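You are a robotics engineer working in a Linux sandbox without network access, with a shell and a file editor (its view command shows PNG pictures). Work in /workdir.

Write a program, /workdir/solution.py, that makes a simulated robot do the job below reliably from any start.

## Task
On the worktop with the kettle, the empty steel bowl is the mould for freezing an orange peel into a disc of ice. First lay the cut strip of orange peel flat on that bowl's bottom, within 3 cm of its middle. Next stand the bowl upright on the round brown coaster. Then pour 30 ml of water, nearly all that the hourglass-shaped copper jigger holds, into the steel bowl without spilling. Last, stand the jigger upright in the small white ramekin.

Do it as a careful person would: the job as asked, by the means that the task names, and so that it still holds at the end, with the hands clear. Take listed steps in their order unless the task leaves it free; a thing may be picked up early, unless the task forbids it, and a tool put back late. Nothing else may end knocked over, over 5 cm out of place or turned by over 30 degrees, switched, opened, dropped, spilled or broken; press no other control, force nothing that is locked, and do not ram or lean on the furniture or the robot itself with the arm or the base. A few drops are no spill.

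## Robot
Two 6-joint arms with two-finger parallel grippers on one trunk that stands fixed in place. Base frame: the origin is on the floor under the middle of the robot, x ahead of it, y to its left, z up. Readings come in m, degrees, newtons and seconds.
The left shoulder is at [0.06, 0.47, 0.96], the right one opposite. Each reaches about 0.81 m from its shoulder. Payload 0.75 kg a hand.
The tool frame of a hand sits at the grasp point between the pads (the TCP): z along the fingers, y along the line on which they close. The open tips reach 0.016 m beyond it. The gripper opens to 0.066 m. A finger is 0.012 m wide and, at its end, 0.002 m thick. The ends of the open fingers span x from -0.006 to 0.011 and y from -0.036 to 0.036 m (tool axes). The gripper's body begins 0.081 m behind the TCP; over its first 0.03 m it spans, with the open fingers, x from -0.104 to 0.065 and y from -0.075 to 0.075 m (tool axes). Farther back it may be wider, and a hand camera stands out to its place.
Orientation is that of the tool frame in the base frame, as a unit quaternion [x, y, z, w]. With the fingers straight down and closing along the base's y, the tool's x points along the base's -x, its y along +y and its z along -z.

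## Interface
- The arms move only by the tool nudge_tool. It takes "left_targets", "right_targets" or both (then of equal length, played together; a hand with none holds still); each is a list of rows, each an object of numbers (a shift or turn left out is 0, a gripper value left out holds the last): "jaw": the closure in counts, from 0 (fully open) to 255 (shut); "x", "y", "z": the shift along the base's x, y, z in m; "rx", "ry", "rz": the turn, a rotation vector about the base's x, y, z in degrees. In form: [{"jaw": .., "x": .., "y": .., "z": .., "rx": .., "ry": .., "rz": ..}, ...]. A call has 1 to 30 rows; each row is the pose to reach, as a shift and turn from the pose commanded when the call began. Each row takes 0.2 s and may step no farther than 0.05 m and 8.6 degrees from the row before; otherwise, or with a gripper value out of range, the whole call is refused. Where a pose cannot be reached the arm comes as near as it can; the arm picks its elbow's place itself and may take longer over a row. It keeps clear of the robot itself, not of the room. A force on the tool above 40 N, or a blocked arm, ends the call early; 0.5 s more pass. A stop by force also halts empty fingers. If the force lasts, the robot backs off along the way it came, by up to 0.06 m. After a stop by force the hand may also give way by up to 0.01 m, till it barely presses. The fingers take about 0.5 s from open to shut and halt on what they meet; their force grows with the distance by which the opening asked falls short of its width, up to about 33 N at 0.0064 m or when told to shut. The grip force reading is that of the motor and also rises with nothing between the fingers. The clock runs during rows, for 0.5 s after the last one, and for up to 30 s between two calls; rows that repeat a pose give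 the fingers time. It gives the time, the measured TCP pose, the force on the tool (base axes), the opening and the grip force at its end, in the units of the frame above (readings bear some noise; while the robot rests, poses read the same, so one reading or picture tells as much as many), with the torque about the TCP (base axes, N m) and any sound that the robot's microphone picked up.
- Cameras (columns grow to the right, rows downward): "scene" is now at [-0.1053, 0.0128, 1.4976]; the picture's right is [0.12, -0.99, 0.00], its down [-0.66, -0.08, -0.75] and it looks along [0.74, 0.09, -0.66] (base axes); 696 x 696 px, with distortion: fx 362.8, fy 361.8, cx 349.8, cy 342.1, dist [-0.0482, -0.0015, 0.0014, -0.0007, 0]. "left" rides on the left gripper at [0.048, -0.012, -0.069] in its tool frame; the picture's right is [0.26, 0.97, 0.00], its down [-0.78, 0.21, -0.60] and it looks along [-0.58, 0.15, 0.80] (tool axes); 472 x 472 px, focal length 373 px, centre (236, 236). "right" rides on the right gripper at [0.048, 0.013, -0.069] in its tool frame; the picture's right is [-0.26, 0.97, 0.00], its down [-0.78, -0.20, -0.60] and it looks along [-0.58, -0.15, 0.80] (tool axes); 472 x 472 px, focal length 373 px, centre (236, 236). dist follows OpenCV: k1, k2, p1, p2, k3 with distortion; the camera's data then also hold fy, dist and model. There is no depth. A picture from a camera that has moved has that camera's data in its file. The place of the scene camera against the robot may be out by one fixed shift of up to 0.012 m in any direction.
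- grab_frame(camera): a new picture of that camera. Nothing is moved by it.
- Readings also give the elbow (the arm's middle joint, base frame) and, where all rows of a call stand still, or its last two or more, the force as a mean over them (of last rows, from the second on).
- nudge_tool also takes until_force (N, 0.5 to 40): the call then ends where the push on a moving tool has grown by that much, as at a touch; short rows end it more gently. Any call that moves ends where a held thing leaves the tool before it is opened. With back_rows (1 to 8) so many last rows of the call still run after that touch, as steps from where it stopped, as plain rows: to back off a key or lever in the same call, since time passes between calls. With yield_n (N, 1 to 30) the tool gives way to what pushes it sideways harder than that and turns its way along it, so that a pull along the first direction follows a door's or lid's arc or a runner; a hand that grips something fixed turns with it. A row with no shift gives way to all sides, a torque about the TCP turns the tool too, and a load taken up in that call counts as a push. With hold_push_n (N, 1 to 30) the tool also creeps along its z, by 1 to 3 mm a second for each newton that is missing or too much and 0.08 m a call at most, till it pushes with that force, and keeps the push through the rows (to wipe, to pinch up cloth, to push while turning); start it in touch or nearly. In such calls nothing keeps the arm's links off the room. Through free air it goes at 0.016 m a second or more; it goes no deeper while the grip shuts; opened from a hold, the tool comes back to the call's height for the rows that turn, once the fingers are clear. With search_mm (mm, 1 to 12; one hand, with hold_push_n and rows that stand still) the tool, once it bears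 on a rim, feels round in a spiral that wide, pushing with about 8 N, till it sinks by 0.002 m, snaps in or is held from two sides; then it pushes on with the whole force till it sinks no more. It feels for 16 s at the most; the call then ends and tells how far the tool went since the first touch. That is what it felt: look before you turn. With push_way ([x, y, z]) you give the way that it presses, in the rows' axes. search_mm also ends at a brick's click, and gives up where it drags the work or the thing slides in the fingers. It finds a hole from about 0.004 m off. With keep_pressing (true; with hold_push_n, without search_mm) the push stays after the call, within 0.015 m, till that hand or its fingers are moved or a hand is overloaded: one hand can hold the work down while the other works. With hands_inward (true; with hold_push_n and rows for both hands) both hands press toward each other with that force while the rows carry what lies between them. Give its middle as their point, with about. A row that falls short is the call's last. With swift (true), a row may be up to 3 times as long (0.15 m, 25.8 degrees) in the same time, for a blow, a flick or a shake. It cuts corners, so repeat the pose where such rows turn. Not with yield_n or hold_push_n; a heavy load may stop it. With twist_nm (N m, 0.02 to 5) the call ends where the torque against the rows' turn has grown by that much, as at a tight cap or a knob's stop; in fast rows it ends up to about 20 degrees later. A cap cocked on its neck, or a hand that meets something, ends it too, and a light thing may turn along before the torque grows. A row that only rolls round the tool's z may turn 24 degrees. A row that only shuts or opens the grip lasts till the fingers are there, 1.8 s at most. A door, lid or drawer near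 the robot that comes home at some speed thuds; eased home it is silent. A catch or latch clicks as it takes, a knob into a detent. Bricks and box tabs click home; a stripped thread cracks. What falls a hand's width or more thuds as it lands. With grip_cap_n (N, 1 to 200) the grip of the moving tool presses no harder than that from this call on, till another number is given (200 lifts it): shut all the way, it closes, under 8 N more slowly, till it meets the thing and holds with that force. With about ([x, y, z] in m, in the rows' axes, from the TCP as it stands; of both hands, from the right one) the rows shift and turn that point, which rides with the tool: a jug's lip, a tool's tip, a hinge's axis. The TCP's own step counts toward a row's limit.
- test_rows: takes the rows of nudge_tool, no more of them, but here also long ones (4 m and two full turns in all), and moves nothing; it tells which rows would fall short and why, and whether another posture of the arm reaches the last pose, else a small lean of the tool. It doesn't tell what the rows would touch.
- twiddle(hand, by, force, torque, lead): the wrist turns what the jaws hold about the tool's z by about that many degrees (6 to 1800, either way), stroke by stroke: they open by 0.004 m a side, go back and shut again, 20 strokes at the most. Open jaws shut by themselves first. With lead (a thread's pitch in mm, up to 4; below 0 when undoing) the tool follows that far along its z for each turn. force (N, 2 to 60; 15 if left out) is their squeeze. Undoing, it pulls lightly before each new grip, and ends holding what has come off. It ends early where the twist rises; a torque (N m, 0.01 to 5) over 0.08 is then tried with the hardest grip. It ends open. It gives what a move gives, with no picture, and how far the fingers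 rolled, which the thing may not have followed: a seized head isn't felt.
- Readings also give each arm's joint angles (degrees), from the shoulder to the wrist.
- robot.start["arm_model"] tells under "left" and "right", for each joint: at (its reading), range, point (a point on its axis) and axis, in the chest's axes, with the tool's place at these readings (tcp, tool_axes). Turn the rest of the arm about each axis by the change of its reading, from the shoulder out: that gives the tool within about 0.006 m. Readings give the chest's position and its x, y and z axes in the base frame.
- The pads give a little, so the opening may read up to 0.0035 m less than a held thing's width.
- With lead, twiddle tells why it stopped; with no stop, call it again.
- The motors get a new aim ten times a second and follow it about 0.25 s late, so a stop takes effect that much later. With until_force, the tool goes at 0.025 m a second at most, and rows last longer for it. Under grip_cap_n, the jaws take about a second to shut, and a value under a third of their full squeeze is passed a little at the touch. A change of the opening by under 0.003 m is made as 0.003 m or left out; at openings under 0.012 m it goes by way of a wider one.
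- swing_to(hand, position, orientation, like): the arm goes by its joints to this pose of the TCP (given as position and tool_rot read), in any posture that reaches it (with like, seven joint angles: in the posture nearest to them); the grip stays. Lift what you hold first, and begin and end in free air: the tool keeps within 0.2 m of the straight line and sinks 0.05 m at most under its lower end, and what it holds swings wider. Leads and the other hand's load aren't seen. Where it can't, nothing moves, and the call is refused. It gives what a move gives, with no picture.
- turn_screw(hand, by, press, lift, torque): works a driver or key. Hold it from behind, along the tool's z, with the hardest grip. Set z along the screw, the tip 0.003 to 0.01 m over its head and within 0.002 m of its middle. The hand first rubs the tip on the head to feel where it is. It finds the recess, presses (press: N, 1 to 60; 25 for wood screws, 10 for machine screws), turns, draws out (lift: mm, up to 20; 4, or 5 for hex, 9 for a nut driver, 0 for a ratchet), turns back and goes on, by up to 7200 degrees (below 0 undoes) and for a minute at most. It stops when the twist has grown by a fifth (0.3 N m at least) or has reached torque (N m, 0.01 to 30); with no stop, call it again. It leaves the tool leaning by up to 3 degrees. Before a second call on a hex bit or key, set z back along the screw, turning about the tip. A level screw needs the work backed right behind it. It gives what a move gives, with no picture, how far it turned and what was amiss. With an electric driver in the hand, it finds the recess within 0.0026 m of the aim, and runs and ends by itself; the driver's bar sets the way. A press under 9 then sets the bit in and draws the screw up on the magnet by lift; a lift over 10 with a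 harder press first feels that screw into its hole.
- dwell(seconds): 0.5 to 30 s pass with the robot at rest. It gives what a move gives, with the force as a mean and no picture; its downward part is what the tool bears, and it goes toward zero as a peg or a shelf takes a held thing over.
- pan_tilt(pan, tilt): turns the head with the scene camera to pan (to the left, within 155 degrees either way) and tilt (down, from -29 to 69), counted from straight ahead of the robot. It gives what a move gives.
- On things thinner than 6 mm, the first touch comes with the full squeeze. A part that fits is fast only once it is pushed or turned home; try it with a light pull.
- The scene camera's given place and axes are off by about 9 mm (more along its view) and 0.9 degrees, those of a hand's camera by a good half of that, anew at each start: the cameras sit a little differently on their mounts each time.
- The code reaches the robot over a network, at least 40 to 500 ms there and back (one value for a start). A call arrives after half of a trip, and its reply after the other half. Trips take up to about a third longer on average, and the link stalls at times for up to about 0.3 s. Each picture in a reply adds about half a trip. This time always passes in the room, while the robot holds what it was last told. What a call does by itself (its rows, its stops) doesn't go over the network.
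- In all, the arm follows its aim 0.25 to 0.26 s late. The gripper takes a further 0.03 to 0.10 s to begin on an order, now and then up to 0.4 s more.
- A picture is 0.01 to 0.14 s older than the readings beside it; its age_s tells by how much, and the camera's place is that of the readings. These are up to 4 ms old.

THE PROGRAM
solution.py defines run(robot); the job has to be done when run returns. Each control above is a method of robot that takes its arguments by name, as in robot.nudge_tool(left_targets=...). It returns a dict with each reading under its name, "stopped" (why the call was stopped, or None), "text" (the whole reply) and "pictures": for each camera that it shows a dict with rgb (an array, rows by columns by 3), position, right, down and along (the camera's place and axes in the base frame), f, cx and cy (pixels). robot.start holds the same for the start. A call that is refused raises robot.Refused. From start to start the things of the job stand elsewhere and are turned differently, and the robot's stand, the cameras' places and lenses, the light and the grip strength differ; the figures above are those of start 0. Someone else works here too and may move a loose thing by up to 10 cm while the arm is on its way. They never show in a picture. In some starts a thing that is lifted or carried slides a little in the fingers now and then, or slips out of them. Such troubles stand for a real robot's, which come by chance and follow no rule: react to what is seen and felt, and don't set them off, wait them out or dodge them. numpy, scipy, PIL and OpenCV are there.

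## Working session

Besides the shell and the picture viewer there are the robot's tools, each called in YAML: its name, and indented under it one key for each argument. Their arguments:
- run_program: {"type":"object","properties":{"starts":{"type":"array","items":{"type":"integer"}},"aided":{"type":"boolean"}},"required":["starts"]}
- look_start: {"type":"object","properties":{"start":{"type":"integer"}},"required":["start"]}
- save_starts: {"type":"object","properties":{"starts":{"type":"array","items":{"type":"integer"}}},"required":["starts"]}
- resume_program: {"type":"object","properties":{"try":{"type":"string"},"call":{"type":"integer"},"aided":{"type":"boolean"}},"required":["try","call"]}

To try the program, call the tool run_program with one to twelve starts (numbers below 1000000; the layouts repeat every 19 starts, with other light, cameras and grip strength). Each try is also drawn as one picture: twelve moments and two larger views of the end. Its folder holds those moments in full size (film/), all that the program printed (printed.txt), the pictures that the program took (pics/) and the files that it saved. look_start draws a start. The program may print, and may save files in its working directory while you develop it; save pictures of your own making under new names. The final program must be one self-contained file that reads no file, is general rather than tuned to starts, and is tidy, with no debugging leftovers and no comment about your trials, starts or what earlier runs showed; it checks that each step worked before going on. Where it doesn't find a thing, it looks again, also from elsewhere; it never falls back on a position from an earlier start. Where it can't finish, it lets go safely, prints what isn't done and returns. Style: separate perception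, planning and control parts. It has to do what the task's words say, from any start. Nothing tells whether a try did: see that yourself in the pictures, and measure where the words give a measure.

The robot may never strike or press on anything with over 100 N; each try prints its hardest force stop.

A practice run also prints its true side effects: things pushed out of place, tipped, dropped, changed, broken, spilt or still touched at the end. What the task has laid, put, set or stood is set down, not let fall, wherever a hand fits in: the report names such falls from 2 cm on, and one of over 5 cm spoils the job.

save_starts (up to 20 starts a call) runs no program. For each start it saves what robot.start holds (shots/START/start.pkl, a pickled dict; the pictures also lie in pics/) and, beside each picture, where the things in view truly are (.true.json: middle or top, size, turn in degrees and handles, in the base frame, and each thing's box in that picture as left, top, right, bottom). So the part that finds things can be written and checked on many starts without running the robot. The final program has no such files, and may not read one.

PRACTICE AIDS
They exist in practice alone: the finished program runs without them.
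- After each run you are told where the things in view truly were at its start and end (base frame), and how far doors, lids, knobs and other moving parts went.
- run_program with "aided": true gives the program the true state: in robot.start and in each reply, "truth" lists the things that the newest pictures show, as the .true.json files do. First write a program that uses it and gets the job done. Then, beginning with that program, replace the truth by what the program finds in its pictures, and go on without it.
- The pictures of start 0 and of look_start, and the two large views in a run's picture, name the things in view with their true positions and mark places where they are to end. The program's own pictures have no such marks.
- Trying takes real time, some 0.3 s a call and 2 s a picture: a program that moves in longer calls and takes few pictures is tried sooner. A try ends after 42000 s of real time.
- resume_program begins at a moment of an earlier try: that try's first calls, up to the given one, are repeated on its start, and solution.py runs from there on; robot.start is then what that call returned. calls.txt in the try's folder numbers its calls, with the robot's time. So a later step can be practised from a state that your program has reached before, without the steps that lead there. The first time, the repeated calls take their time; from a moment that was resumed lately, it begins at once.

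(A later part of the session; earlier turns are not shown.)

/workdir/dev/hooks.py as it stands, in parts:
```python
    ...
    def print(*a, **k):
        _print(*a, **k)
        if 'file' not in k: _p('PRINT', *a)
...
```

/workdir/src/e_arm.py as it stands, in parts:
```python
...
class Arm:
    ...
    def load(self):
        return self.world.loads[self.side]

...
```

```bash
cd /workdir; for k in 5 6 7 8 9; do echo "=========== x$k"; cat dev/x$k.py | cut -c1-220; done; cat dev/v2.py
```

```text
=========== x5
def run(robot):
    global LIP_RADIUS
    job = _S['job'] = seeded(robot); arm, left = job.arms['right'], job.arms['left']
    b = job.world.foot('bowl'); hold = facing(arm.load.pose)
    LIP_RADIUS = 0.0466
    course, fall = pouring_course(hold, 75, -60, -15)
    poses = [Pose(b, about_z(43)) @ t for t in course]
    mount = job.eyes.mounts['left']; R = pointing(-72, 80)
    left.travel(Pose(b + [0.0, 0, 0.02] - R @ mount.to_outer(unit([0, -0.25, 1]) * 0.3), R))
    arm.travel(poses[0])
    def go(ps, pace, stride=24): arm.follow(np.array([arm.joints] + [joints_for('right', p) for p in ps]), pace, stride)
    go(poses[:6], CALM, 5); arm.settle(poses[5], 0.003); job.link.picture('left')
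    go(poses[6:], 0.04); t0 = job.link.readings['time']
    for k in range(30):
        r = job.link.call('grab_frame', camera='left'); T = {t['name']: t for t in r.get('truth', [])}
        p, bw = T.get('orange peel', {}), T.get('steel cube bowl', {})
        _p(k, '%.1f' % (job.link.readings['time'] - t0), p.get('centre'), p.get('top_z'), p.get('corners'), p.get('tilt'), '|', bw.get('centre'), bw.get('yaw'), bw.get('tilt'))
        if k % 2: job.link.call('dwell', seconds=0.5)
    job.link.picture('scene')
=========== x6
def _truth(job, name, camera='scene'):
    job.link.picture(camera); return _S['truth'][_N[name]]
def _flipped(t): return np.mean([c[2] for c in t['corners']]) < t['centre'][2] - 0.0003
def _flip(job):
    arm = job.arms['left']; home = job.world.foot('peel')
    for k in range(5):
        job.get_bearings(arm, 'peel', 'bowl', 'coaster')
        if job.attempt(lambda: job.pick_peel(arm) if not arm.load else None): return
        opts = []
        for swing, roll, z, pitch in itertools.product(range(-90, 91, 10), (0, 180), (0.1, 0.12, 0.14), (-15, -5)):
            R = pointing(arm.planner.bearing(home) + swing, pitch) @ about_z(roll)
            opts.append((100 * z + pitch / 4, [Pose(at_height(home, TOP + z), R)]))
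        plan = arm.planner._best(opts, arm.joints, 0.035, arm.load)
        _p('flip pose', plan.poses[0].p, plan.poses[0].R[:, 2], plan.poses[0].R[:, 0])
        arm.travel(arm.pose.shifted(UP * 0.12))
        load = arm.load; job.world.loads['left'] = None
        try: arm.travel(plan.poses[0])
        except Halted: arm.travel(plan.poses[0])
        job.link.picture('scene')
        arm.set_jaws(OPEN, gradually=True)
        job.world.put('peel', home, 0.03)
        job.rest(arm); job.find('peel'); t = _truth(job, 'peel'); _p('FLIP', k, t, _flipped(t))
        if _flipped(t): return
def run(robot):
    job = _S['job'] = Job(robot)
    job.attempt(job.survey)
    _flip(job)
    job.attempt(job.lay_peel)
    _p(_truth(job, 'peel'), _truth(job, 'bowl'))
=========== x7
def _truth(job, name, camera='scene'):
    job.link.picture(camera); return _S['truth'][_N[name]]
def _flipped(t): return np.mean([c[2] for c in t['corners']]) < t['centre'][2] - 0.0006
def _flip(job):
    arm = job.arms['left']; home = job.world.foot('peel') + [0, 0.04, 0]
    for k in range(5):
        if k == 0: job.get_bearings(arm, 'peel', 'bowl', 'coaster')
        if job.attempt(lambda: job.pick_peel(arm) if not arm.load else None): return
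        opts = []
        for swing, roll, z, pitch in itertools.product(range(-90, 91, 10), (0, 180), (0.1, 0.12, 0.14), (-25, -15, -5)):
            R = pointing(arm.planner.bearing(home) + swing, pitch) @ about_z(roll)
            opts.append((100 * z + pitch / 4, [Pose(at_height(home, TOP + z), R)]))
        plan = arm.planner._best(opts, arm.joints, 0.035, arm.load)
        _p('flip pose', plan.poses[0].p, plan.poses[0].R[:, 2], plan.poses[0].R[:, 0])
        arm.travel(arm.pose.shifted(UP * 0.12))
        load = arm.load; job.world.loads['left'] = None
        try: arm.travel(plan.poses[0])
        except Halted: arm.travel(plan.poses[0])
        job.link.picture('scene')
        arm.set_jaws(OPEN, gradually=True)
        job.world.put('peel', home, 0.03)
        job.rest(arm); job.find('peel'); t = _truth(job, 'peel'); _p('FLIP', k, t, _flipped(t))
        if _flipped(t): return

VAR = {364.6: ('flip', 0, .052, 70), 359.2: ('flip', 0, .052, 70), 363.1: ('flip', 3, .052, 70), 365.9: ('flip', 8, .052, 70),
       348.0: ('none', 0, .052, 70), 371.6: ('up', 3, .052, 70), 347.5: ('up', 8, .052, 70), 356.8: ('up', 16, .052, 70),
       368.4: ('up', 4, .016, 0), 398.1: ('up', 3, .058, 110), 337.5: ('up', 0, .052, 70), 336.4: ('up', 6, .045, 150)}
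def run(robot):
    global LIP_RADIUS, LIP_ASIDE
    job = _S['job'] = Job(robot)
    f = robot.start['pictures']['scene']['f']; side, secs, radius, aside = VAR[min(VAR, key=lambda k: abs(k - f))]
    print('variant', side, secs, radius, aside)
    job.attempt(job.survey)
    if side == 'flip': _flip(job)
    if side != 'none': job.attempt(job.lay_peel)
    else: job.get_bearings(job.arms['left'], 'peel', 'bowl', 'coaster')
    job.attempt(job.stand_bowl)
    arm, left = job.arms['right'], job.arms['left']
    job.attempt(lambda: job.pick_jigger(70) if not arm.load else None)
    tilt = tilt_to_keep(max(job.water - POUR - CLINGING, 0.1))
    job.eyes.look('scene', 'bowl'); b = job.world.foot('bowl'); hold = facing(arm.load.pose)
    mount = job.eyes.mounts['left']; R = pointing(-72, 76)
    left.travel(Pose(b + [0.0, 0, 0.02] - R @ mount.to_outer(unit([0, -0.25, 1]) * 0.3), R))
    LIP_RADIUS, LIP_ASIDE = radius, aside
    course, lip = pouring_course(hold, tilt, -60)
    poses = [Pose(b, about_z(43)) @ t for t in course]
    _p('lip', lip, 'tilt', tilt, 'room', joint_room(np.array([joints_for('right', p) for p in poses])))
    arm.travel(poses[0])
    job.eyes.look('scene', 'bowl'); poses = [p.shifted(job.world.foot('bowl') - b) for p in poses]
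    def go(ps, pace, stride=24): arm.follow(np.array([arm.joints] + [joints_for('right', p) for p in ps]), pace, stride)
    go(poses[:6], CALM, 6); arm.settle(poses[5], 0.003)
    shots = []
    def snap():
        r = job.link.call('grab_frame', camera='left')
        shots.append((job.link.readings['time'], r['pictures']['left']['rgb'])); T = {t['name']: t for t in r.get('truth', [])}
        _p('snap', T.get('orange peel'), T.get('tall copper jigger', {}).get('tilt'))
    snap(); job.link.picture('scene')
    if secs == 0: go(poses[6:], QUICK)
    elif secs <= 4: go(poses[6:], 0.27 / (5 * secs - 1))
    else:
        n = 2 if secs <= 8 else 4; path = np.array([joints_for('right', p) for p in poses[5:]]); rows = int(5 * secs / n)
        fine = np.column_stack([np.interp(np.linspace(0, 1, rows * n + 1)[1:], np.linspace(0, 1, len(path)), c) for c in path.T])
        for chunk in np.split(fine, n): arm._pass_through(chunk); snap()
    t0 = job.link.readings['time']; snap()
    for _ in range(2):
        if arm.load_tilt < tilt - 2: go(poses[-1:], SLOW)
    job.link.call('dwell', seconds=1.0); snap()
    go([p.shifted(UP * 0.04) for p in poses[-3:3:-1]], BRISK); snap()
    go([poses[0].shifted(UP * 0.025)], BRISK); snap()
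    go([poses[0].shifted([-0.03, -0.14, 0.05])], BRISK); snap()
    while job.link.readings['time'] < t0 + 17: job.link.call('dwell', seconds=1.5); snap()
    job.link.picture('scene')
    pickle.dump([(t - t0, im) for t, im in shots], open('shots.pkl', 'wb'))
=========== x8
def _truth(job, name, camera='scene'):
    job.link.picture(camera); return _S['truth'][_N[name]]
def run(robot):
    global PEEL_BEND
    job = _S['job'] = Job(robot); arm = job.arms['left']
    job.attempt(job.survey); job.get_bearings(arm, 'peel', 'bowl', 'coaster'); home = job.world.foot('peel')
    h = int(robot.start['pictures']['scene']['f'] * 10); stops = []
    nudge = Arm._nudge
    def quiet(self, rows, **o):
        try: nudge(self, rows, **o)
        except Halted: stops.append(phase)
    Arm._nudge = quiet
    for k in range(7):
        width = (0.026, 0.030, 0.033, 0.035)[(h + k) % 4]; height = (0.010, 0.005, 0.001)[(h + k) % 3]; del stops[:]
        try:
            phase = 'pick'; arm.set_jaws(PEEL_OPENING)
            over, grasp = job.close_in(arm, "peel", lambda: arm.planner.peel_pick(arm.joints), "take the peel")
            arm.glide(over.towards(grasp, 0.3), 0.004)
            grasp = grasp.shifted(job.shift_of("peel", arm.side)); t0 = _S['truth'][_N['peel']]
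            arm.glide(grasp.shifted(UP * 0.012), 0.0025)
            if arm.lower(grasp, 0.01): job.note_touch(arm, grasp.p[2])
            low = arm.pose
            phase = 'shut'; arm.set_jaws(width, LIGHT_GRIP); a = (arm.width, job.link.readings['left_gripper_force'])
            phase = 'lift'; arm.glide(low.shifted(UP * 0.025), 0.004); b = (arm.width, job.link.readings['left_gripper_force'])
            phase = 'carry'; arm.follow(arm.planner.straight(arm.joints, low.shifted([0.03, 0.03, 0.1])), CALM)
            low = low.shifted(at_height(home - job.world.foot('peel'), 0))
            arm.follow(arm.planner.straight(arm.joints, low.shifted(UP * 0.03)), CALM)
            t1 = _truth(job, 'peel', 'left'); tip = arm.pose.to_outer([0, 0, TIP])
            phase = 'lower'; arm.glide(low.shifted(UP * 0.014), 0.003); met = arm.lower(low.shifted(UP * height), 0.0)
            t2 = _truth(job, 'peel', 'left'); c = (arm.width, job.link.readings['left_gripper_force']); z = arm.pose.p[2] - low.p[2]
            phase = 'open'; arm.set_jaws(0.05, gradually=True); arm.set_jaws(OPEN)
            arm.glide(low.shifted(UP * 0.06), 0.008, 0.6 * CALM)
            job.link.picture('scene'); t3 = _truth(job, 'peel', 'left')
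            d = low.R.T @ (np.array(t3['centre']) - t2['centre'])
            _p('CYC w %.0f h %.0f | shut %.1f %.1f lift %.1f %.1f low %.1f %.1f | hang %.0f top %.0f | met %d z %.1f zc %.0f | flick %s | %s' % (
                width * 1e3, height * 1e3, a[0] * 1e3, a[1], b[0] * 1e3, b[1], c[0] * 1e3, c[1], 1e3 * (t1['centre'][2] - tip[2]), 1e3 * (t1['top_z'] - tip[2]), met, z * 1e3, 1e3 * (t2['centre'][2] - TOP), _mm(d[:2]), st
            job.world.put('peel', np.array(t3['centre']), 0.01)
            if gap(t3['centre'], _S['truth'][_N['bowl']]['centre']) < 0.12 or t3['centre'][2] > 0.9165: break
        except Trouble as e:
            _p('CYC trouble', e); job.recover()
    print('ok')
=========== x9

A, B = ('A', 0.015, 0, 0.014), ('B', 0.045, 150, 0.009)
VAR = {362.8: A, 331.1: B, 344.6: B, 349.0: A, 334.2: A, 365.1: B, 357.0: A, 384.9: B, 391.9: A, 351.1: B, 381.8: A, 372.1: B}
_run0 = run
_pw, _sj = Job.pour_water, Job.stand_jigger
_shots = []
def _snap(job, cam):
    r = job.link.call('grab_frame', camera=cam); T = {t['name']: t for t in r.get('truth', [])}
    p = r['pictures'][cam]; P = Picture(p); P.camera = tool_pose(cam, job.eyes.true_joints(cam)) @ job.eyes.mounts[cam]
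    b = job.world.foot('bowl'); px = P.project(np.array([b]))[0]; d = P.camera.to_inner(b)[2]
    _shots.append((job.link.readings['time'] - _S['t0'], p['rgb'], px, d)); _p('snap', T.get('orange peel'), T.get('steel cube bowl'))
    pickle.dump(_shots, open('shots.pkl', 'wb'))
_tt = Job.tilt_through
def _tt2(job, arm, stations, pace, stride):
    t = job.link.readings['time']; r = _tt(job, arm, stations, pace, stride)
    _p('tilt_through', pace, 'took %.1f' % (job.link.readings['time'] - t), 'tilt %.1f' % arm.load_tilt)
    if pace == POUR_PACE:
        _S['t0'] = job.link.readings['time']; b = job.world.foot('bowl')
        lips = [s.to_outer(Shape.circle(JIGGER.height, JIGGER.radius, 36)) for s in stations]
        _p('LIPS', ' '.join(_mm(l[l[:, 2].argmin()] - b) for l in lips), 'heading %.0f' % heading(stations[-1].R[:, 2]), 'peel', _mm(job.world.foot('peel') - b), job.world.peel_axis)
        _snap(job, arm.side)
    return r
Job.tilt_through = _tt2
def _pw2(job):
    _pw(job); _snap(job, job.jigger_arm.side)
def _sj2(job):
    _sj(job); arm = job.jigger_arm; _p('END of job')
    job.look_from(arm, job.world.foot('bowl'), 0.2, 85); _snap(job, arm.side)
Job.pour_water, Job.stand_jigger = _pw2, _sj2
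def run(robot):
    global LIP_RADIUS, LIP_ASIDE, POUR_PACE
    f = robot.start['pictures']['scene']['f']; name, LIP_RADIUS, LIP_ASIDE, POUR_PACE = VAR[min(VAR, key=lambda k: abs(k - f))]
    _print('variant', name); _run0(robot)
import sys, pickle, glob, cv2, numpy as np, os
ims = []
for f in sorted(glob.glob(f'/workdir/runs/{sys.argv[1]}_start*'), key=lambda f: (open(f + '/printed.txt').readline(), int(f.split('start')[1]))):
    if not os.path.exists(f + '/shots.pkl'): continue
    t, im, px, d = pickle.load(open(f + '/shots.pkl', 'rb'))[-1]; v = open(f + '/printed.txt').readline()[8:-1]
    z = 460 / (0.2 * 373 / d); M = np.array([[z, 0, 230 - z * px[0]], [0, z, 190 - z * px[1]]])
    im = cv2.warpAffine(np.ascontiguousarray(im[..., ::-1]), M, (460, 430), flags=cv2.INTER_CUBIC)
    im = np.clip(im * (170 / np.percentile(im, 80)), 0, 255).astype(np.uint8)
    cv2.putText(im, '%s %s t%.1f' % (f.split('start')[1], v, t), (3, 14), 0, 0.5, (255, 0, 0), 1); ims.append(im)
while len(ims) % 4: ims.append(ims[0] * 0)
cv2.imwrite('/workdir/pics/v.png', np.vstack([np.hstack(ims[i:i + 4]) for i in range(0, len(ims), 4)]))
```

```bash
cd /workdir; for d in runs/034*; do echo $d $(head -1 $d/printed.txt) $(stat -c %y $d/printed.txt | cut -c12-16); done; cat > dev/v6.py <<'E'
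import sys, pickle, glob, cv2, numpy as np
ims=[]
for run in sys.argv[1:]:
    S=pickle.load(open('/workdir/runs/%s/shots.pkl'%run,'rb'))
    for t,im in S[:12]:
        im=np.ascontiguousarray(im[10:310,86:386,::-1]); im=cv2.resize(im,(400,400),interpolation=cv2.INTER_CUBIC)
        im = np.clip(im * (170 / np.percentile(im, 80)), 0, 255).astype(np.uint8)
        cv2.putText(im,'%s t%.1f'%(run[-3:],t),(3,14),0,0.5,(255,0,0),1); ims.append(im)
while len(ims)%4: ims.append(ims[0]*0)
cv2.imwrite('/workdir/pics/v.png', np.vstack([np.hstack(ims[i:i + 4]) for i in range(0, len(ims), 4)]))
E
python3 dev/v6.py $(grep -l "up 4 0.016" runs/034*/printed.txt | cut -d/ -f2)
```

```text
runs/034_start107 variant none 0 0.052 70 03:47
runs/034_start126 variant up 3 0.052 70 03:57
runs/034_start145 variant up 8 0.052 70 03:58
runs/034_start164 variant up 16 0.052 70 03:59
runs/034_start183 variant up 4 0.016 0 03:56
runs/034_start202 variant up 3 0.058 110 03:57
runs/034_start221 variant up 0 0.052 70 03:54
runs/034_start240 variant up 6 0.045 150 03:53
runs/034_start31 variant flip 0 0.052 70 04:12
runs/034_start50 variant flip 0 0.052 70 03:58
runs/034_start69 variant flip 3 0.052 70 04:02
runs/034_start88 variant flip 8 0.052 70 04:14
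```

View /workdir/pics/v.png

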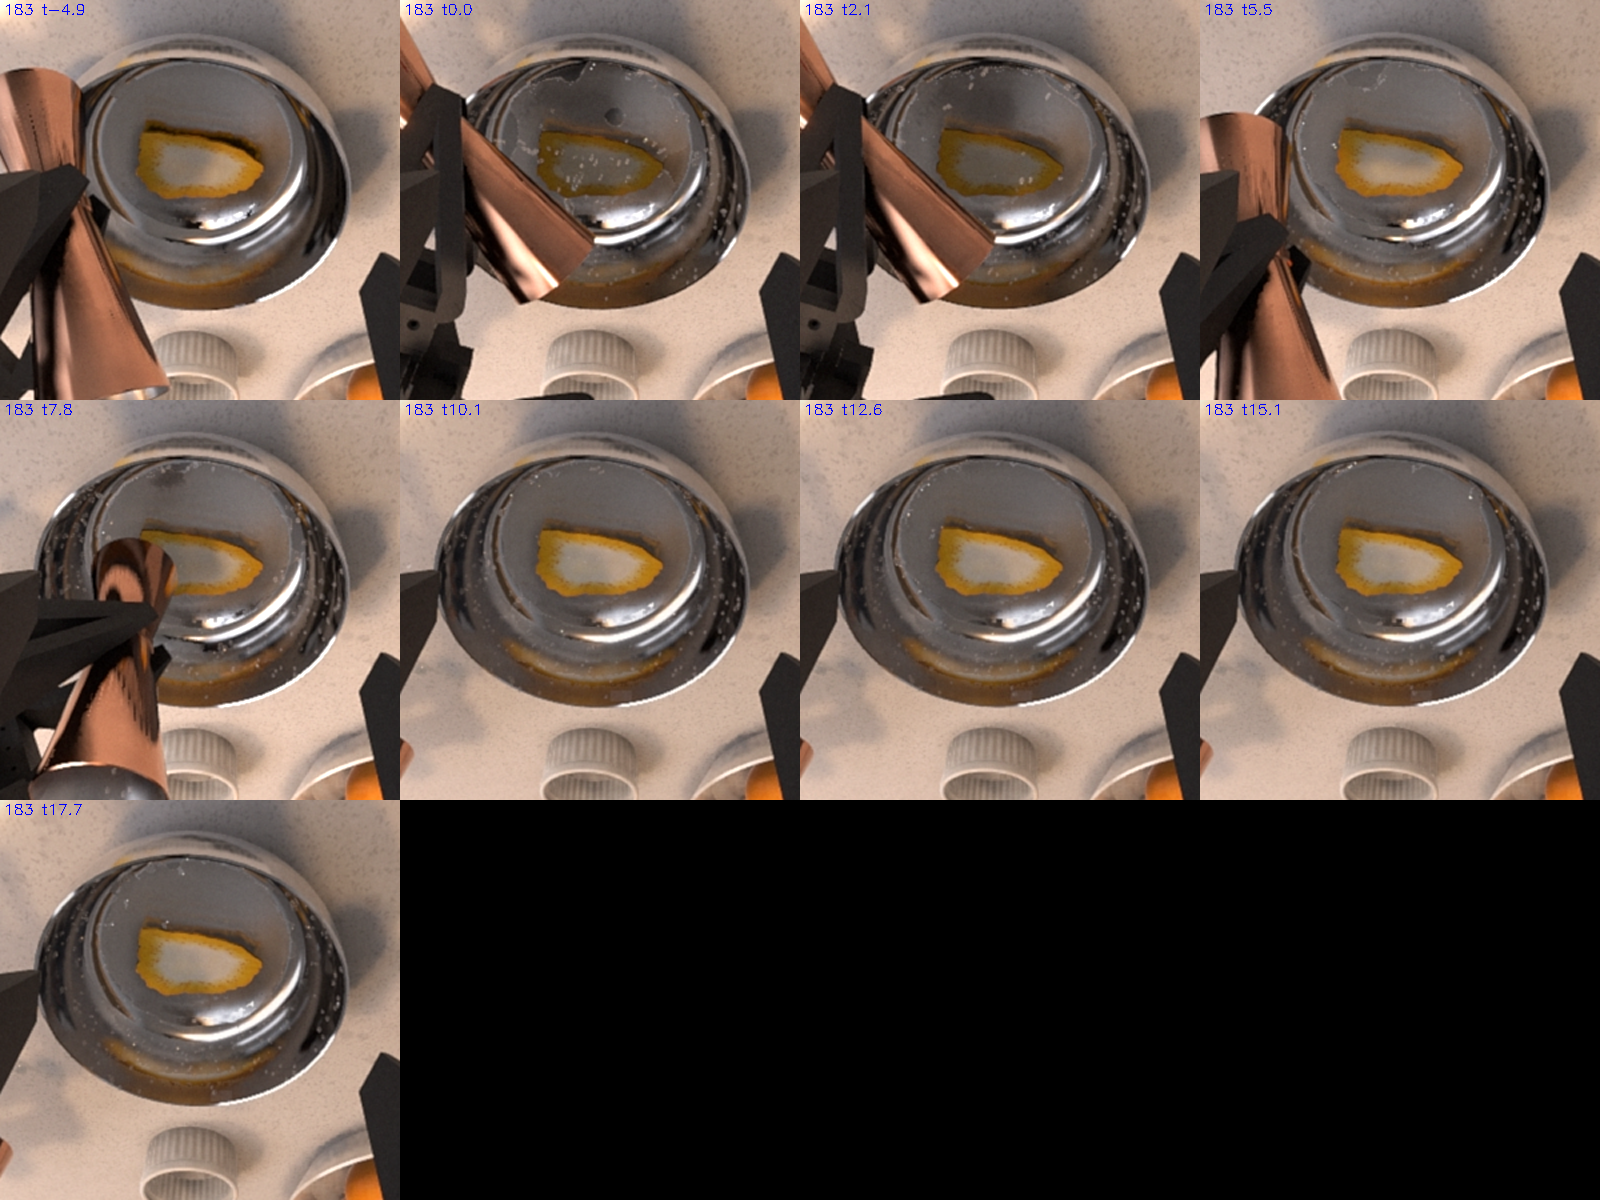

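```bash
cd /workdir; cat > dev/v6.py <<'E'
import sys, pickle, glob, cv2, numpy as np
rows=[]
for run in sys.argv[1:]:
    S=pickle.load(open('/workdir/runs/034_start%s/shots.pkl'%run,'rb')); ims=[]
    idx=[1,2,3,len(S)-4,len(S)-1] if len(S)<12 else [1,2,3,5,len(S)-1]
    for t,im in [S[i] for i in idx]:
        im=np.ascontiguousarray(im[0:300,76:396,::-1]); im=cv2.resize(im,(384,360),interpolation=cv2.INTER_CUBIC)
        im = np.clip(im * (170 / np.percentile(im, 80)), 0, 255).astype(np.uint8)
        cv2.putText(im,'%s t%.1f %s'%(run,t,open('/workdir/runs/034_start%s/printed.txt'%run).readline()[8:-1]),(3,14),0,0.5,(255,0,0),1); ims.append(im)
    rows.append(np.hstack(ims))
cv2.imwrite('/workdir/pics/v.png', np.vstack(rows))
E
python3 dev/v6.py 107 164 240 126
```

```text
(no output)
```

View /workdir/pics/v.png

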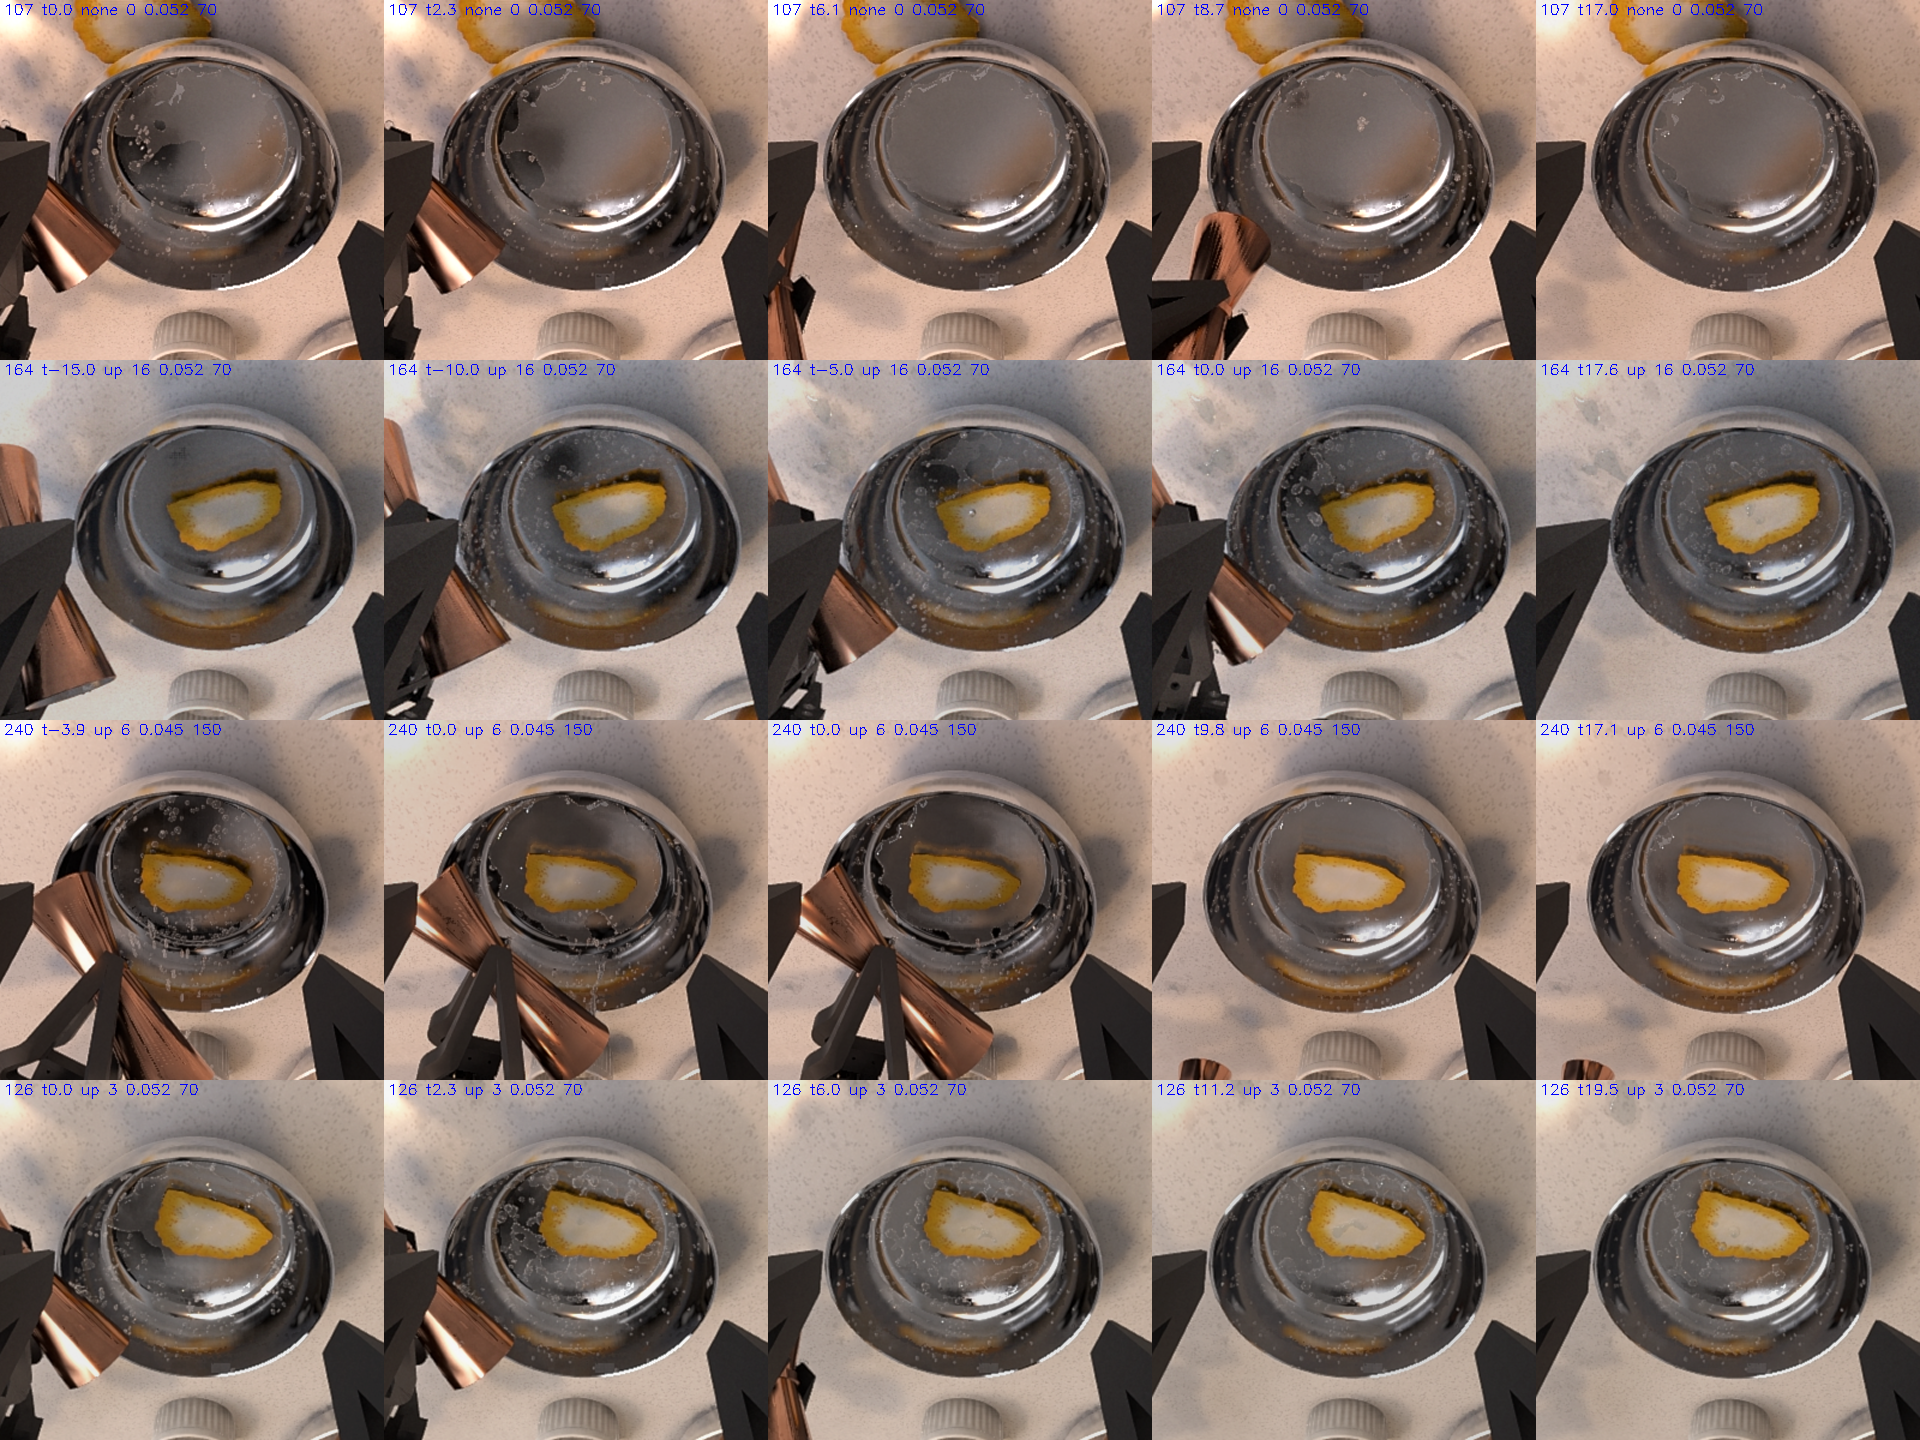

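```bash
cd /workdir; for d in runs/036_start3* runs/035*; do echo "== $d $(head -1 $d/printed.txt | cut -c1-12) $(grep -h 'tilt_through 0.0[01][49]' $d/dev.txt | cut -d' ' -f4-| tr '\n' ';')"; grep -h "LIPS" $d/dev.txt | cut -c11-230; done; diff <(sed -n '/^def pouring_course/,/^class Planner/p;/def pour_water/,/def jigger_stands_right/p' runs/036_start383/solution.py) <(sed -n '/^def pouring_course/,/^class Planner/p;/def pour_water/,/def jigger_stands_right/p' runs/038_start400/solution.py)
```

```text
== runs/036_start383 water 37.561 0.014 took 6.0 tilt 73.4;
 LIPS (-15 3 169) (-15 3 161) (-15 3 143) (-15 3 124) (-15 3 106) (-15 3 104) (-15 3 104) (-15 3 103) heading -32 peel (-1 -3 3) 28.0
== runs/036_start386 Trouble: the 0.014 took 6.3 tilt 74.3;
 LIPS (-6 4 169) (-6 4 161) (-6 4 142) (-6 4 123) (-6 4 108) (-6 4 108) (-6 4 107) (-6 4 106) heading -36 peel (7 -3 3) 86.0
== runs/036_start387 water 37.675 
== runs/036_start389 water 35.855 0.014 took 6.5 tilt 76.0;
 LIPS (-13 -0 160) (-13 -0 141) (-13 -0 122) (-13 -0 106) (-13 -0 98) (-13 -0 90) (-13 -0 82) heading 37 peel (-1 9 3) 22.0
== runs/036_start390 water 36.987 0.014 took 5.4 tilt 74.6;
 LIPS (-15 8 169) (-15 8 161) (-15 8 142) (-15 8 123) (-15 8 105) (-15 8 103) (-15 8 103) (-15 8 103) heading -22 peel (0 4 3) 10.0
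== runs/036_start391 water 36.987 0.014 took 5.6 tilt 74.6;
 LIPS (-12 8 169) (-12 8 161) (-12 8 142) (-12 8 123) (-12 8 108) (-12 8 107) (-12 8 106) (-12 8 105) heading -35 peel (1 0 3) 58.0
== runs/036_start392 water 36.759 0.014 took 5.4 tilt 74.7;
 LIPS (-12 8 169) (-12 8 161) (-12 8 142) (-12 8 124) (-12 8 109) (-12 8 101) (-12 8 93) (-12 8 85) heading -21 peel (2 3 3) 28.0
== runs/036_start395 Trouble: the 0.014 took 5.9 tilt 73.4;
 LIPS (-17 18 169) (-17 18 162) (-17 18 143) (-17 18 125) (-17 18 109) (-17 18 101) (-17 18 93) (-17 18 84) heading -27 peel (-4 12 3) 8.0
== runs/036_start397 water 37.445 0.014 took 6.9 tilt 73.7;
 LIPS (-14 9 169) (-14 9 162) (-14 9 143) (-14 9 124) (-14 9 106) (-14 9 99) (-14 9 91) (-14 9 83) heading -27 peel (-0 2 3) 22.0
== runs/036_start398 water 37.675 0.014 took 5.7 tilt 73.6;
 LIPS (-14 8 169) (-14 8 162) (-14 8 143) (-14 8 125) (-14 8 109) (-14 8 101) (-14 8 93) (-14 8 85) heading -23 peel (-0 2 3) 24.0
== runs/035_start0 variant A 0.014 took 5.4 tilt 68.3;
 LIPS (-7 -3 175) (-7 -3 172) (-7 -3 165) (-7 -3 149) (-7 -3 133) (-7 -3 117) (-7 -3 112) (-7 -3 104) (-7 -3 104) heading -37 peel (7 -13 3) 48.0
== runs/035_start1 variant B 0.009 took 9.5 tilt 74.1;
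 LIPS (-6 -45 146) (-6 -45 146) (-6 -45 141) (-6 -45 136) (-6 -45 130) (-6 -45 121) (-6 -45 109) (-6 -45 97) heading -67 peel (0 1 3) 34.0
== runs/035_start13 variant A 0.014 took 5.9 tilt 74.5;
 LIPS (-13 6 161) (-13 6 142) (-13 6 124) (-13 6 108) (-13 6 100) (-13 6 92) (-13 6 84) heading -20 peel (1 0 3) -70.0
== runs/035_start14 variant B 0.009 took 9.0 tilt 73.2;
 LIPS (-43 12 145) (-43 12 145) (-43 12 140) (-43 12 137) (-43 12 132) (-43 12 123) (-43 12 111) (-43 12 98) heading 134 peel (-0 3 3) 24.0
== runs/035_start16 variant A 0.014 took 6.6 tilt 73.0;
 LIPS (-8 -16 169) (-8 -16 162) (-8 -16 143) (-8 -16 125) (-8 -16 109) (-8 -16 101) (-8 -16 94) (-8 -16 86) heading 40 peel (2 -5 3) 8.0
== runs/035_start2 variant B 0.009 took 9.9 tilt 73.3;
 LIPS (-45 5 145) (-45 5 145) (-45 5 140) (-45 5 137) (-45 5 131) (-45 5 122) (-45 5 111) (-45 5 98) heading 144 peel (12 7 3) -50.0
== runs/035_start3 variant A 
== runs/035_start4 variant A 0.014 took 5.5 tilt 73.3;
 LIPS (-12 9 169) (-12 9 162) (-12 9 143) (-12 9 124) (-12 9 110) (-12 9 102) (-12 9 93) (-12 9 86) heading -35 peel (7 367 -6) 68.0
== runs/035_start5 variant B 0.009 took 8.1 tilt 73.2;
 LIPS (-25 37 145) (-25 37 145) (-25 37 141) (-25 37 137) (-25 37 132) (-25 37 123) (-25 37 111) (-25 37 99) heading 94 peel (1 3 3) 18.0
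== runs/035_start6 variant A 0.014 took 5.3 tilt 72.5;
 LIPS (-10 1 170) (-10 1 162) (-10 1 144) (-10 1 126) (-10 1 109) (-10 1 102) (-10 1 94) (-10 1 85) heading -24 peel (3 -5 3) -4.0
== runs/035_start8 variant B 0.009 took 8.5 tilt 75.0;
 LIPS (19 -41 147) (19 -41 142) (19 -41 135) (19 -41 129) (19 -41 120) (19 -41 108) (19 -41 95) heading -35 peel (-0 5 3) 42.0
== runs/035_start9 variant B 0.009 took 8.0 tilt 72.4;
 LIPS (18 -42 148) (18 -42 148) (18 -42 145) (18 -42 140) (18 -42 133) (18 -42 124) (18 -42 112) (18 -42 100) heading -35 peel (9 9 3) 44.0
4c4
<     The stream lands in the middle, and the lip stays as low as the jigger and the hand allow.
---
>     They begin well over the rim; the stream lands in the middle, from as low as the jigger and the hand allow.
14a15
>     heights[0] = SHAPES["bowl"].height + MARGIN + SAG + JIGGER.height
29,30c30,31
<             self.pick_jigger(tilt_to_keep(0.1 * POUR))
<         arm, tilt = self.jigger_arm, tilt_to_keep(max(self.water - POUR - CLINGING, 0.1))
---
>             self.pick_jigger(pouring_tilt(self.water or FILLS[1]))
>         arm, tilt = self.jigger_arm, pouring_tilt(self.water)
51,52c52
<         self.tilt_through(arm, [station.shifted(UP * 0.035) for station in course[-3:3:-1]]
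<                           + [course[0].shifted(UP * 0.02)], QUICK, 24)
---
>         self.tilt_through(arm, [station.shifted(UP * 0.035) for station in course[-3:3:-1]] + course[:1], QUICK, 24)
```

```bash
cd /workdir; python3 dev/v2.py 035
```

```text
(no output)
```

View /workdir/pics/v.png

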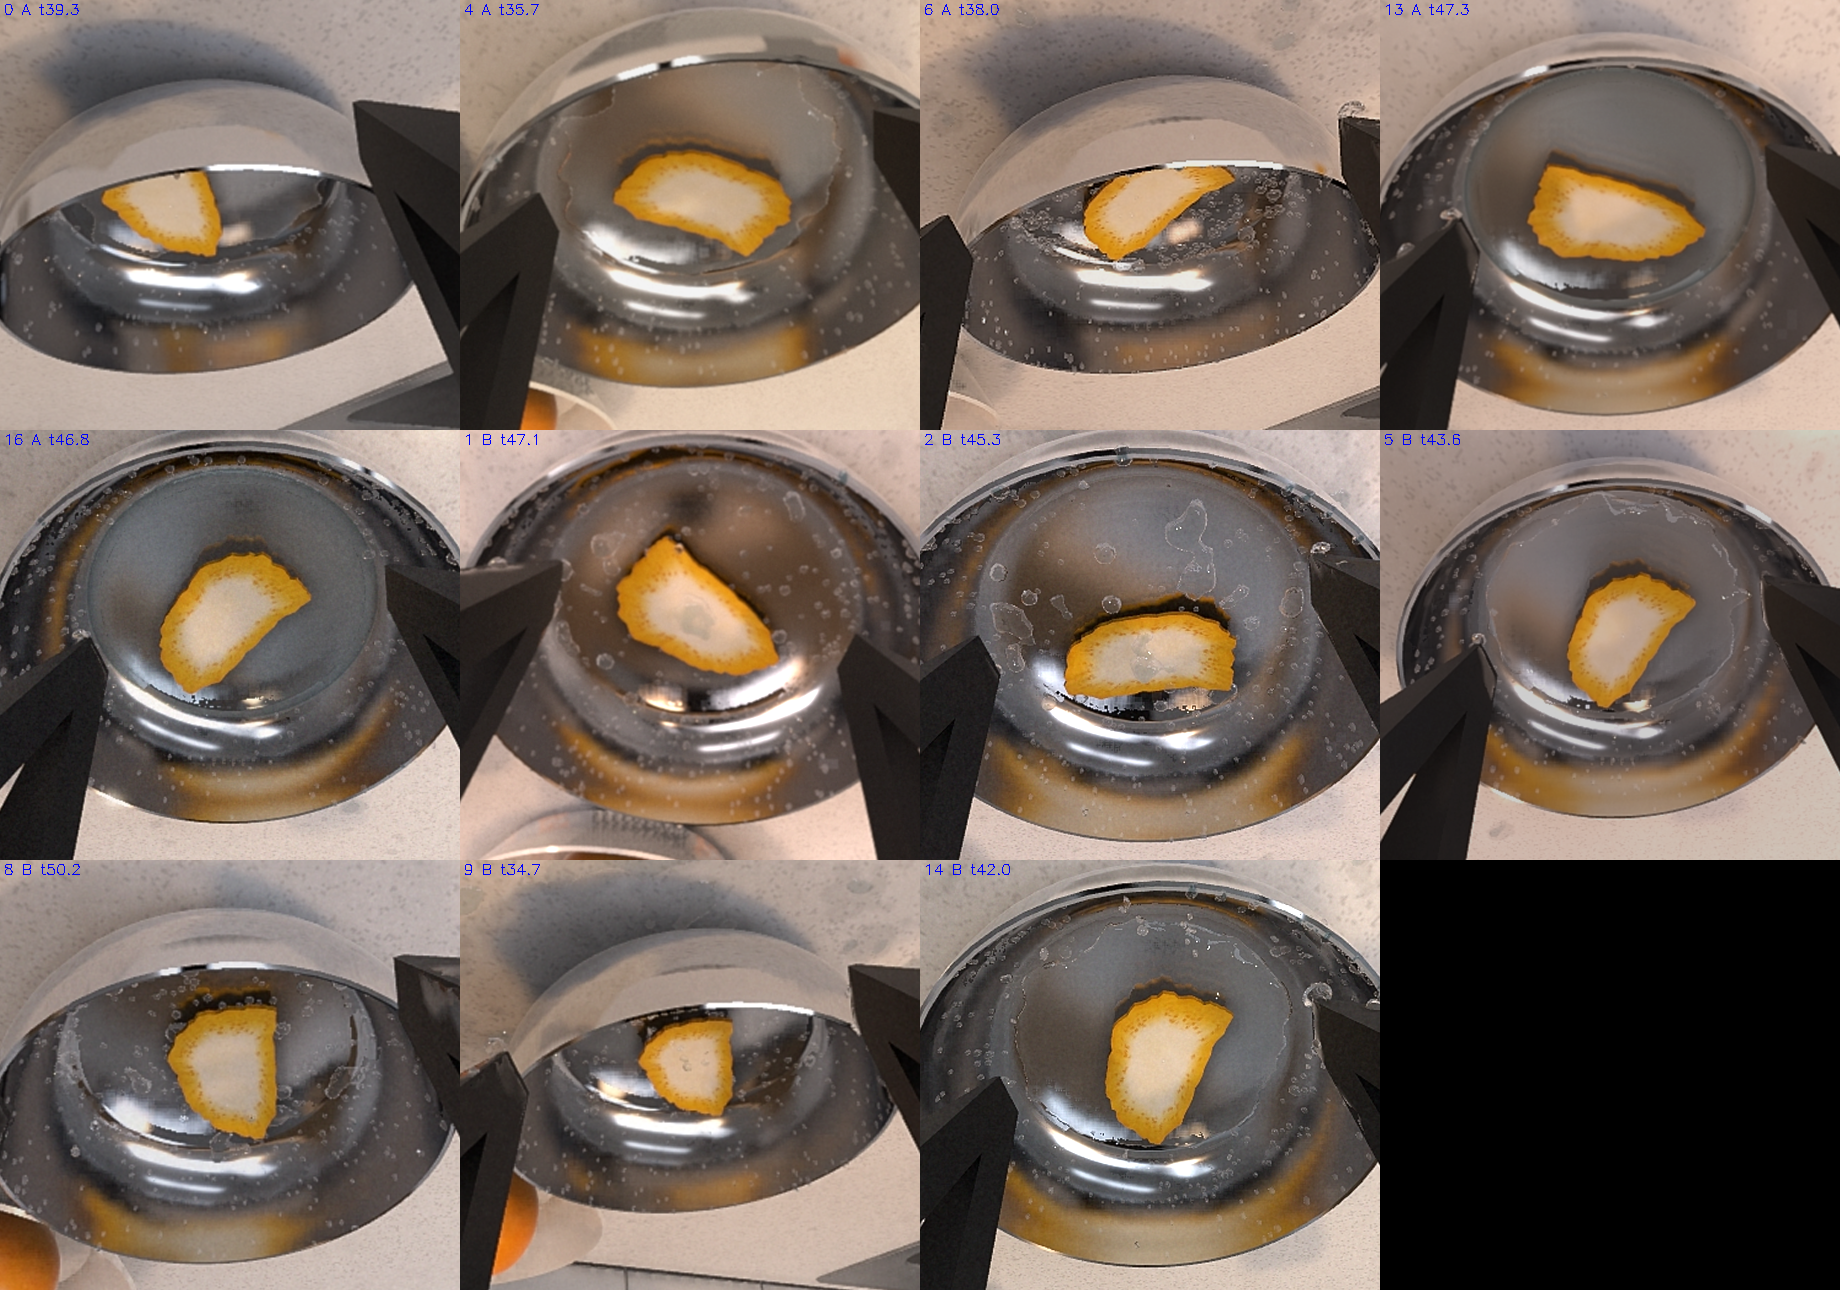

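```bash
cd /workdir; cat dev/wet.py; ls runs/038_start402/pics | tail -8; python3 -c "
from PIL import Image
import glob
for f in sorted(glob.glob('runs/038_start402/film/*')): print(f, Image.open(f).size)" | tail -2; tail -32 runs/038_start402/dev.txt | cut -c1-170; tail -22 runs/038_start402/calls.txt | cut -c1-150
```

```text
import sys, cv2, glob, numpy as np
def wet(ref, img):
    a, b = (np.log(cv2.GaussianBlur(cv2.imread(f, 0).astype(np.float32), (0, 0), 0.9) + 5) for f in (ref, img))
    D = a - b; D -= np.median(D[262:425, 160:400])
    D -= cv2.medianBlur(np.clip(128 + 400 * D, 0, 255).astype(np.uint8), 41).astype(np.float32) / 400 - 128 / 400
    ok = np.zeros(D.shape, np.uint8); ok[255:428, 150:410] = 1
    ok &= cv2.erode((np.minimum(a, b) > np.log(120)).astype(np.uint8), np.ones((3, 3), np.uint8))
    cv2.ellipse(ok, (307, 346), (46, 39), 0, 0, 360, 0, -1)
    W = np.where(ok & (D > 0.02), D, 0)
    im = np.clip(W * 2500, 0, 255).astype(np.uint8); cv2.ellipse(im, (307, 346), (46, 39), 0, 0, 360, 80, 1)
    return W.sum(), im[240:440, 150:410]
ims = []
for r in sys.argv[1:]:
    f = sorted(glob.glob(f'/workdir/runs/{r}*/pics/*_scene.png'))
    s, im = wet(f[-2], f[-1]); print(r, round(float(s), 1)); ims.append(im)
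cv2.imwrite('/workdir/pics/v.png', cv2.resize(np.hstack(ims), None, fx=1.6, fy=1.6))
173_scene.json
173_scene.png
179_scene.json
179_scene.png
180_right.json
180_right.png
185_right.json
185_right.png
runs/038_start402/film/10_210s.png (640, 400)
runs/038_start402/film/11_242s.png (640, 400)
[124 181s]    glide right [0.327 0.017 0.999] err (-0 0 -3) 0.2
[126 184s]    glide right [0.363 0.017 0.981] err (1 -0 0) 0.2
[127 184s] look right ('jigger',) j r | d(1 -0 -0)(0.2 0.2 -0.1) je(-0.6 -0.1 -0.2 3.4 -3.4 -1.3) | j:0.48/0.88/0.75 b:- c:- r:0.48/0.90/0.42
[129 188s]    glide right [0.394 0.016 0.966] err (0 1 -1) 0.3
[130 188s] look right ('jigger',) j r | d(1 -0 -0)(0.1 0.0 -0.2) je(-0.7 -0.1 -0.3 3.5 -3.3 -1.2) | j:0.49/0.90/0.62 b:- c:- r:0.27/0.91/0.16
[132 191s]    glide right [0.394 0.016 0.966] err (0 -1 0) 0.5
[133 194s]    jaws (0, 7) 0.0243 7.4
[134 196s]    jaws (0,) 0.0237 32.4
[136 199s]    glide right [0.394 0.014 0.987] err (-0 -1 -1) 0.3
[137 199s] look right () b r | d(0 -0 -0)(0.0 0.0 -0.0) je(-0.7 -0.1 -0.3 3.4 -3.3 -1.2) | held tilt 1.8 | b:0.27/0.94/0.24 r:0.40/0.85/0.52
[142 210s]    travel right [0.485 0.122 1.062] err (2 -2 2) q [55. 42. 48. -9. 24.  8.]
[143 210s] look scene ('bowl',) b | held tilt 0.4 | b:0.47/0.95/0.50
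[144 210s] look right ('bowl',)  | d(-1 1 1)(0.1 0.0 0.1) je(-0.6 -0.1 -0.2 3.4 -3.2 -1.2) | held tilt 0.6 | bW:-
[146 215s] tilt_through 0.018 took 5.0 tilt 26.4
[147 215s] look right ('bowl',)  | d(-0 0 1)(0.1 -0.1 0.0) je(-0.6 -0.1 -0.3 3.4 -3.2 -1.3) | held tilt 26.9 | bW:0.38/1.00/0.13
[148 215s] look scene ('bowl',)  | held tilt 26.9 | b:- bW:0.06/0.26/0.45 c:-
[149 222s] tilt_through 0.014 took 6.8 tilt 78.2
[149 222s] LIPS (-12 15 167) (-12 15 153) (-12 15 133) (-12 15 115) (-12 15 107) (-12 15 106) (-12 15 106) (-12 15 105) heading -24 peel (2 11 3) 24.0
[151 227s] tilt_through 0.036 took 4.0 tilt 1.6
[151 227s] >> stand_jigger
[152 231s]    dash right [ 0.528 -0.141  1.04 ] err (-2 -0 18)
[153 231s] look scene ('ramekin',) p b r | held tilt 2.1 | b:0.46/0.88/1.00 r:0.35/0.80/0.48
[154 231s] look right ('ramekin',)  | d(0 -0 0)(-0.0 -0.1 -0.0) je(-0.6 -0.1 -0.3 3.3 -3.0 -1.2) | held tilt 1.7 | rW:-
[155 234s]    sweep right [ 0.527 -0.14   0.991] err (-2 -2 2) [2.6, 1.9, 5.1]
[156 236s]    sweep right [ 0.527 -0.14   0.976] err (-0 0 3) [-0.2, -0.2, 6.7]
[156 236s] >> let_go
[156 236s]    put jigger [ 0.526 -0.14   0.922] was None
[157 238s]    jaws (0.048,) 0.0483 0.1
[158 240s]    sweep right [ 0.46  -0.154  1.016] err (2 -0 -8) [11.8, 11.5, -3.9]
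[159 240s] look right ('jigger',) j r | d(-0 -0 -2)(0.2 0.4 -0.1) je(-0.6 0.0 -0.2 3.5 -3.2 -1.0) | j:0.39/0.84/0.70 r:0.28/0.66/0.32
[160 242s]    sweep right [ 0.461 -0.155  1.075] err (-2 2 2) [1.8, -1.0, -8.9]
[160 242s] PRINT Done.
139 203.8 s nudge_tool
140 206.5 s nudge_tool
141 208.8 s nudge_tool
142 209.9 s nudge_tool
143 210.3 s grab_frame
144 210.9 s grab_frame
145 213.2 s nudge_tool
146 214.9 s nudge_tool
147 215.2 s grab_frame
148 216.0 s grab_frame
149 221.7 s nudge_tool
150 223.1 s dwell
151 227.1 s nudge_tool
152 230.8 s nudge_tool
153 231.3 s grab_frame
154 232.0 s grab_frame
155 234.2 s nudge_tool
156 235.7 s nudge_tool
157 237.9 s nudge_tool
158 239.8 s nudge_tool
159 240.2 s grab_frame
160 242.1 s nudge_tool
```

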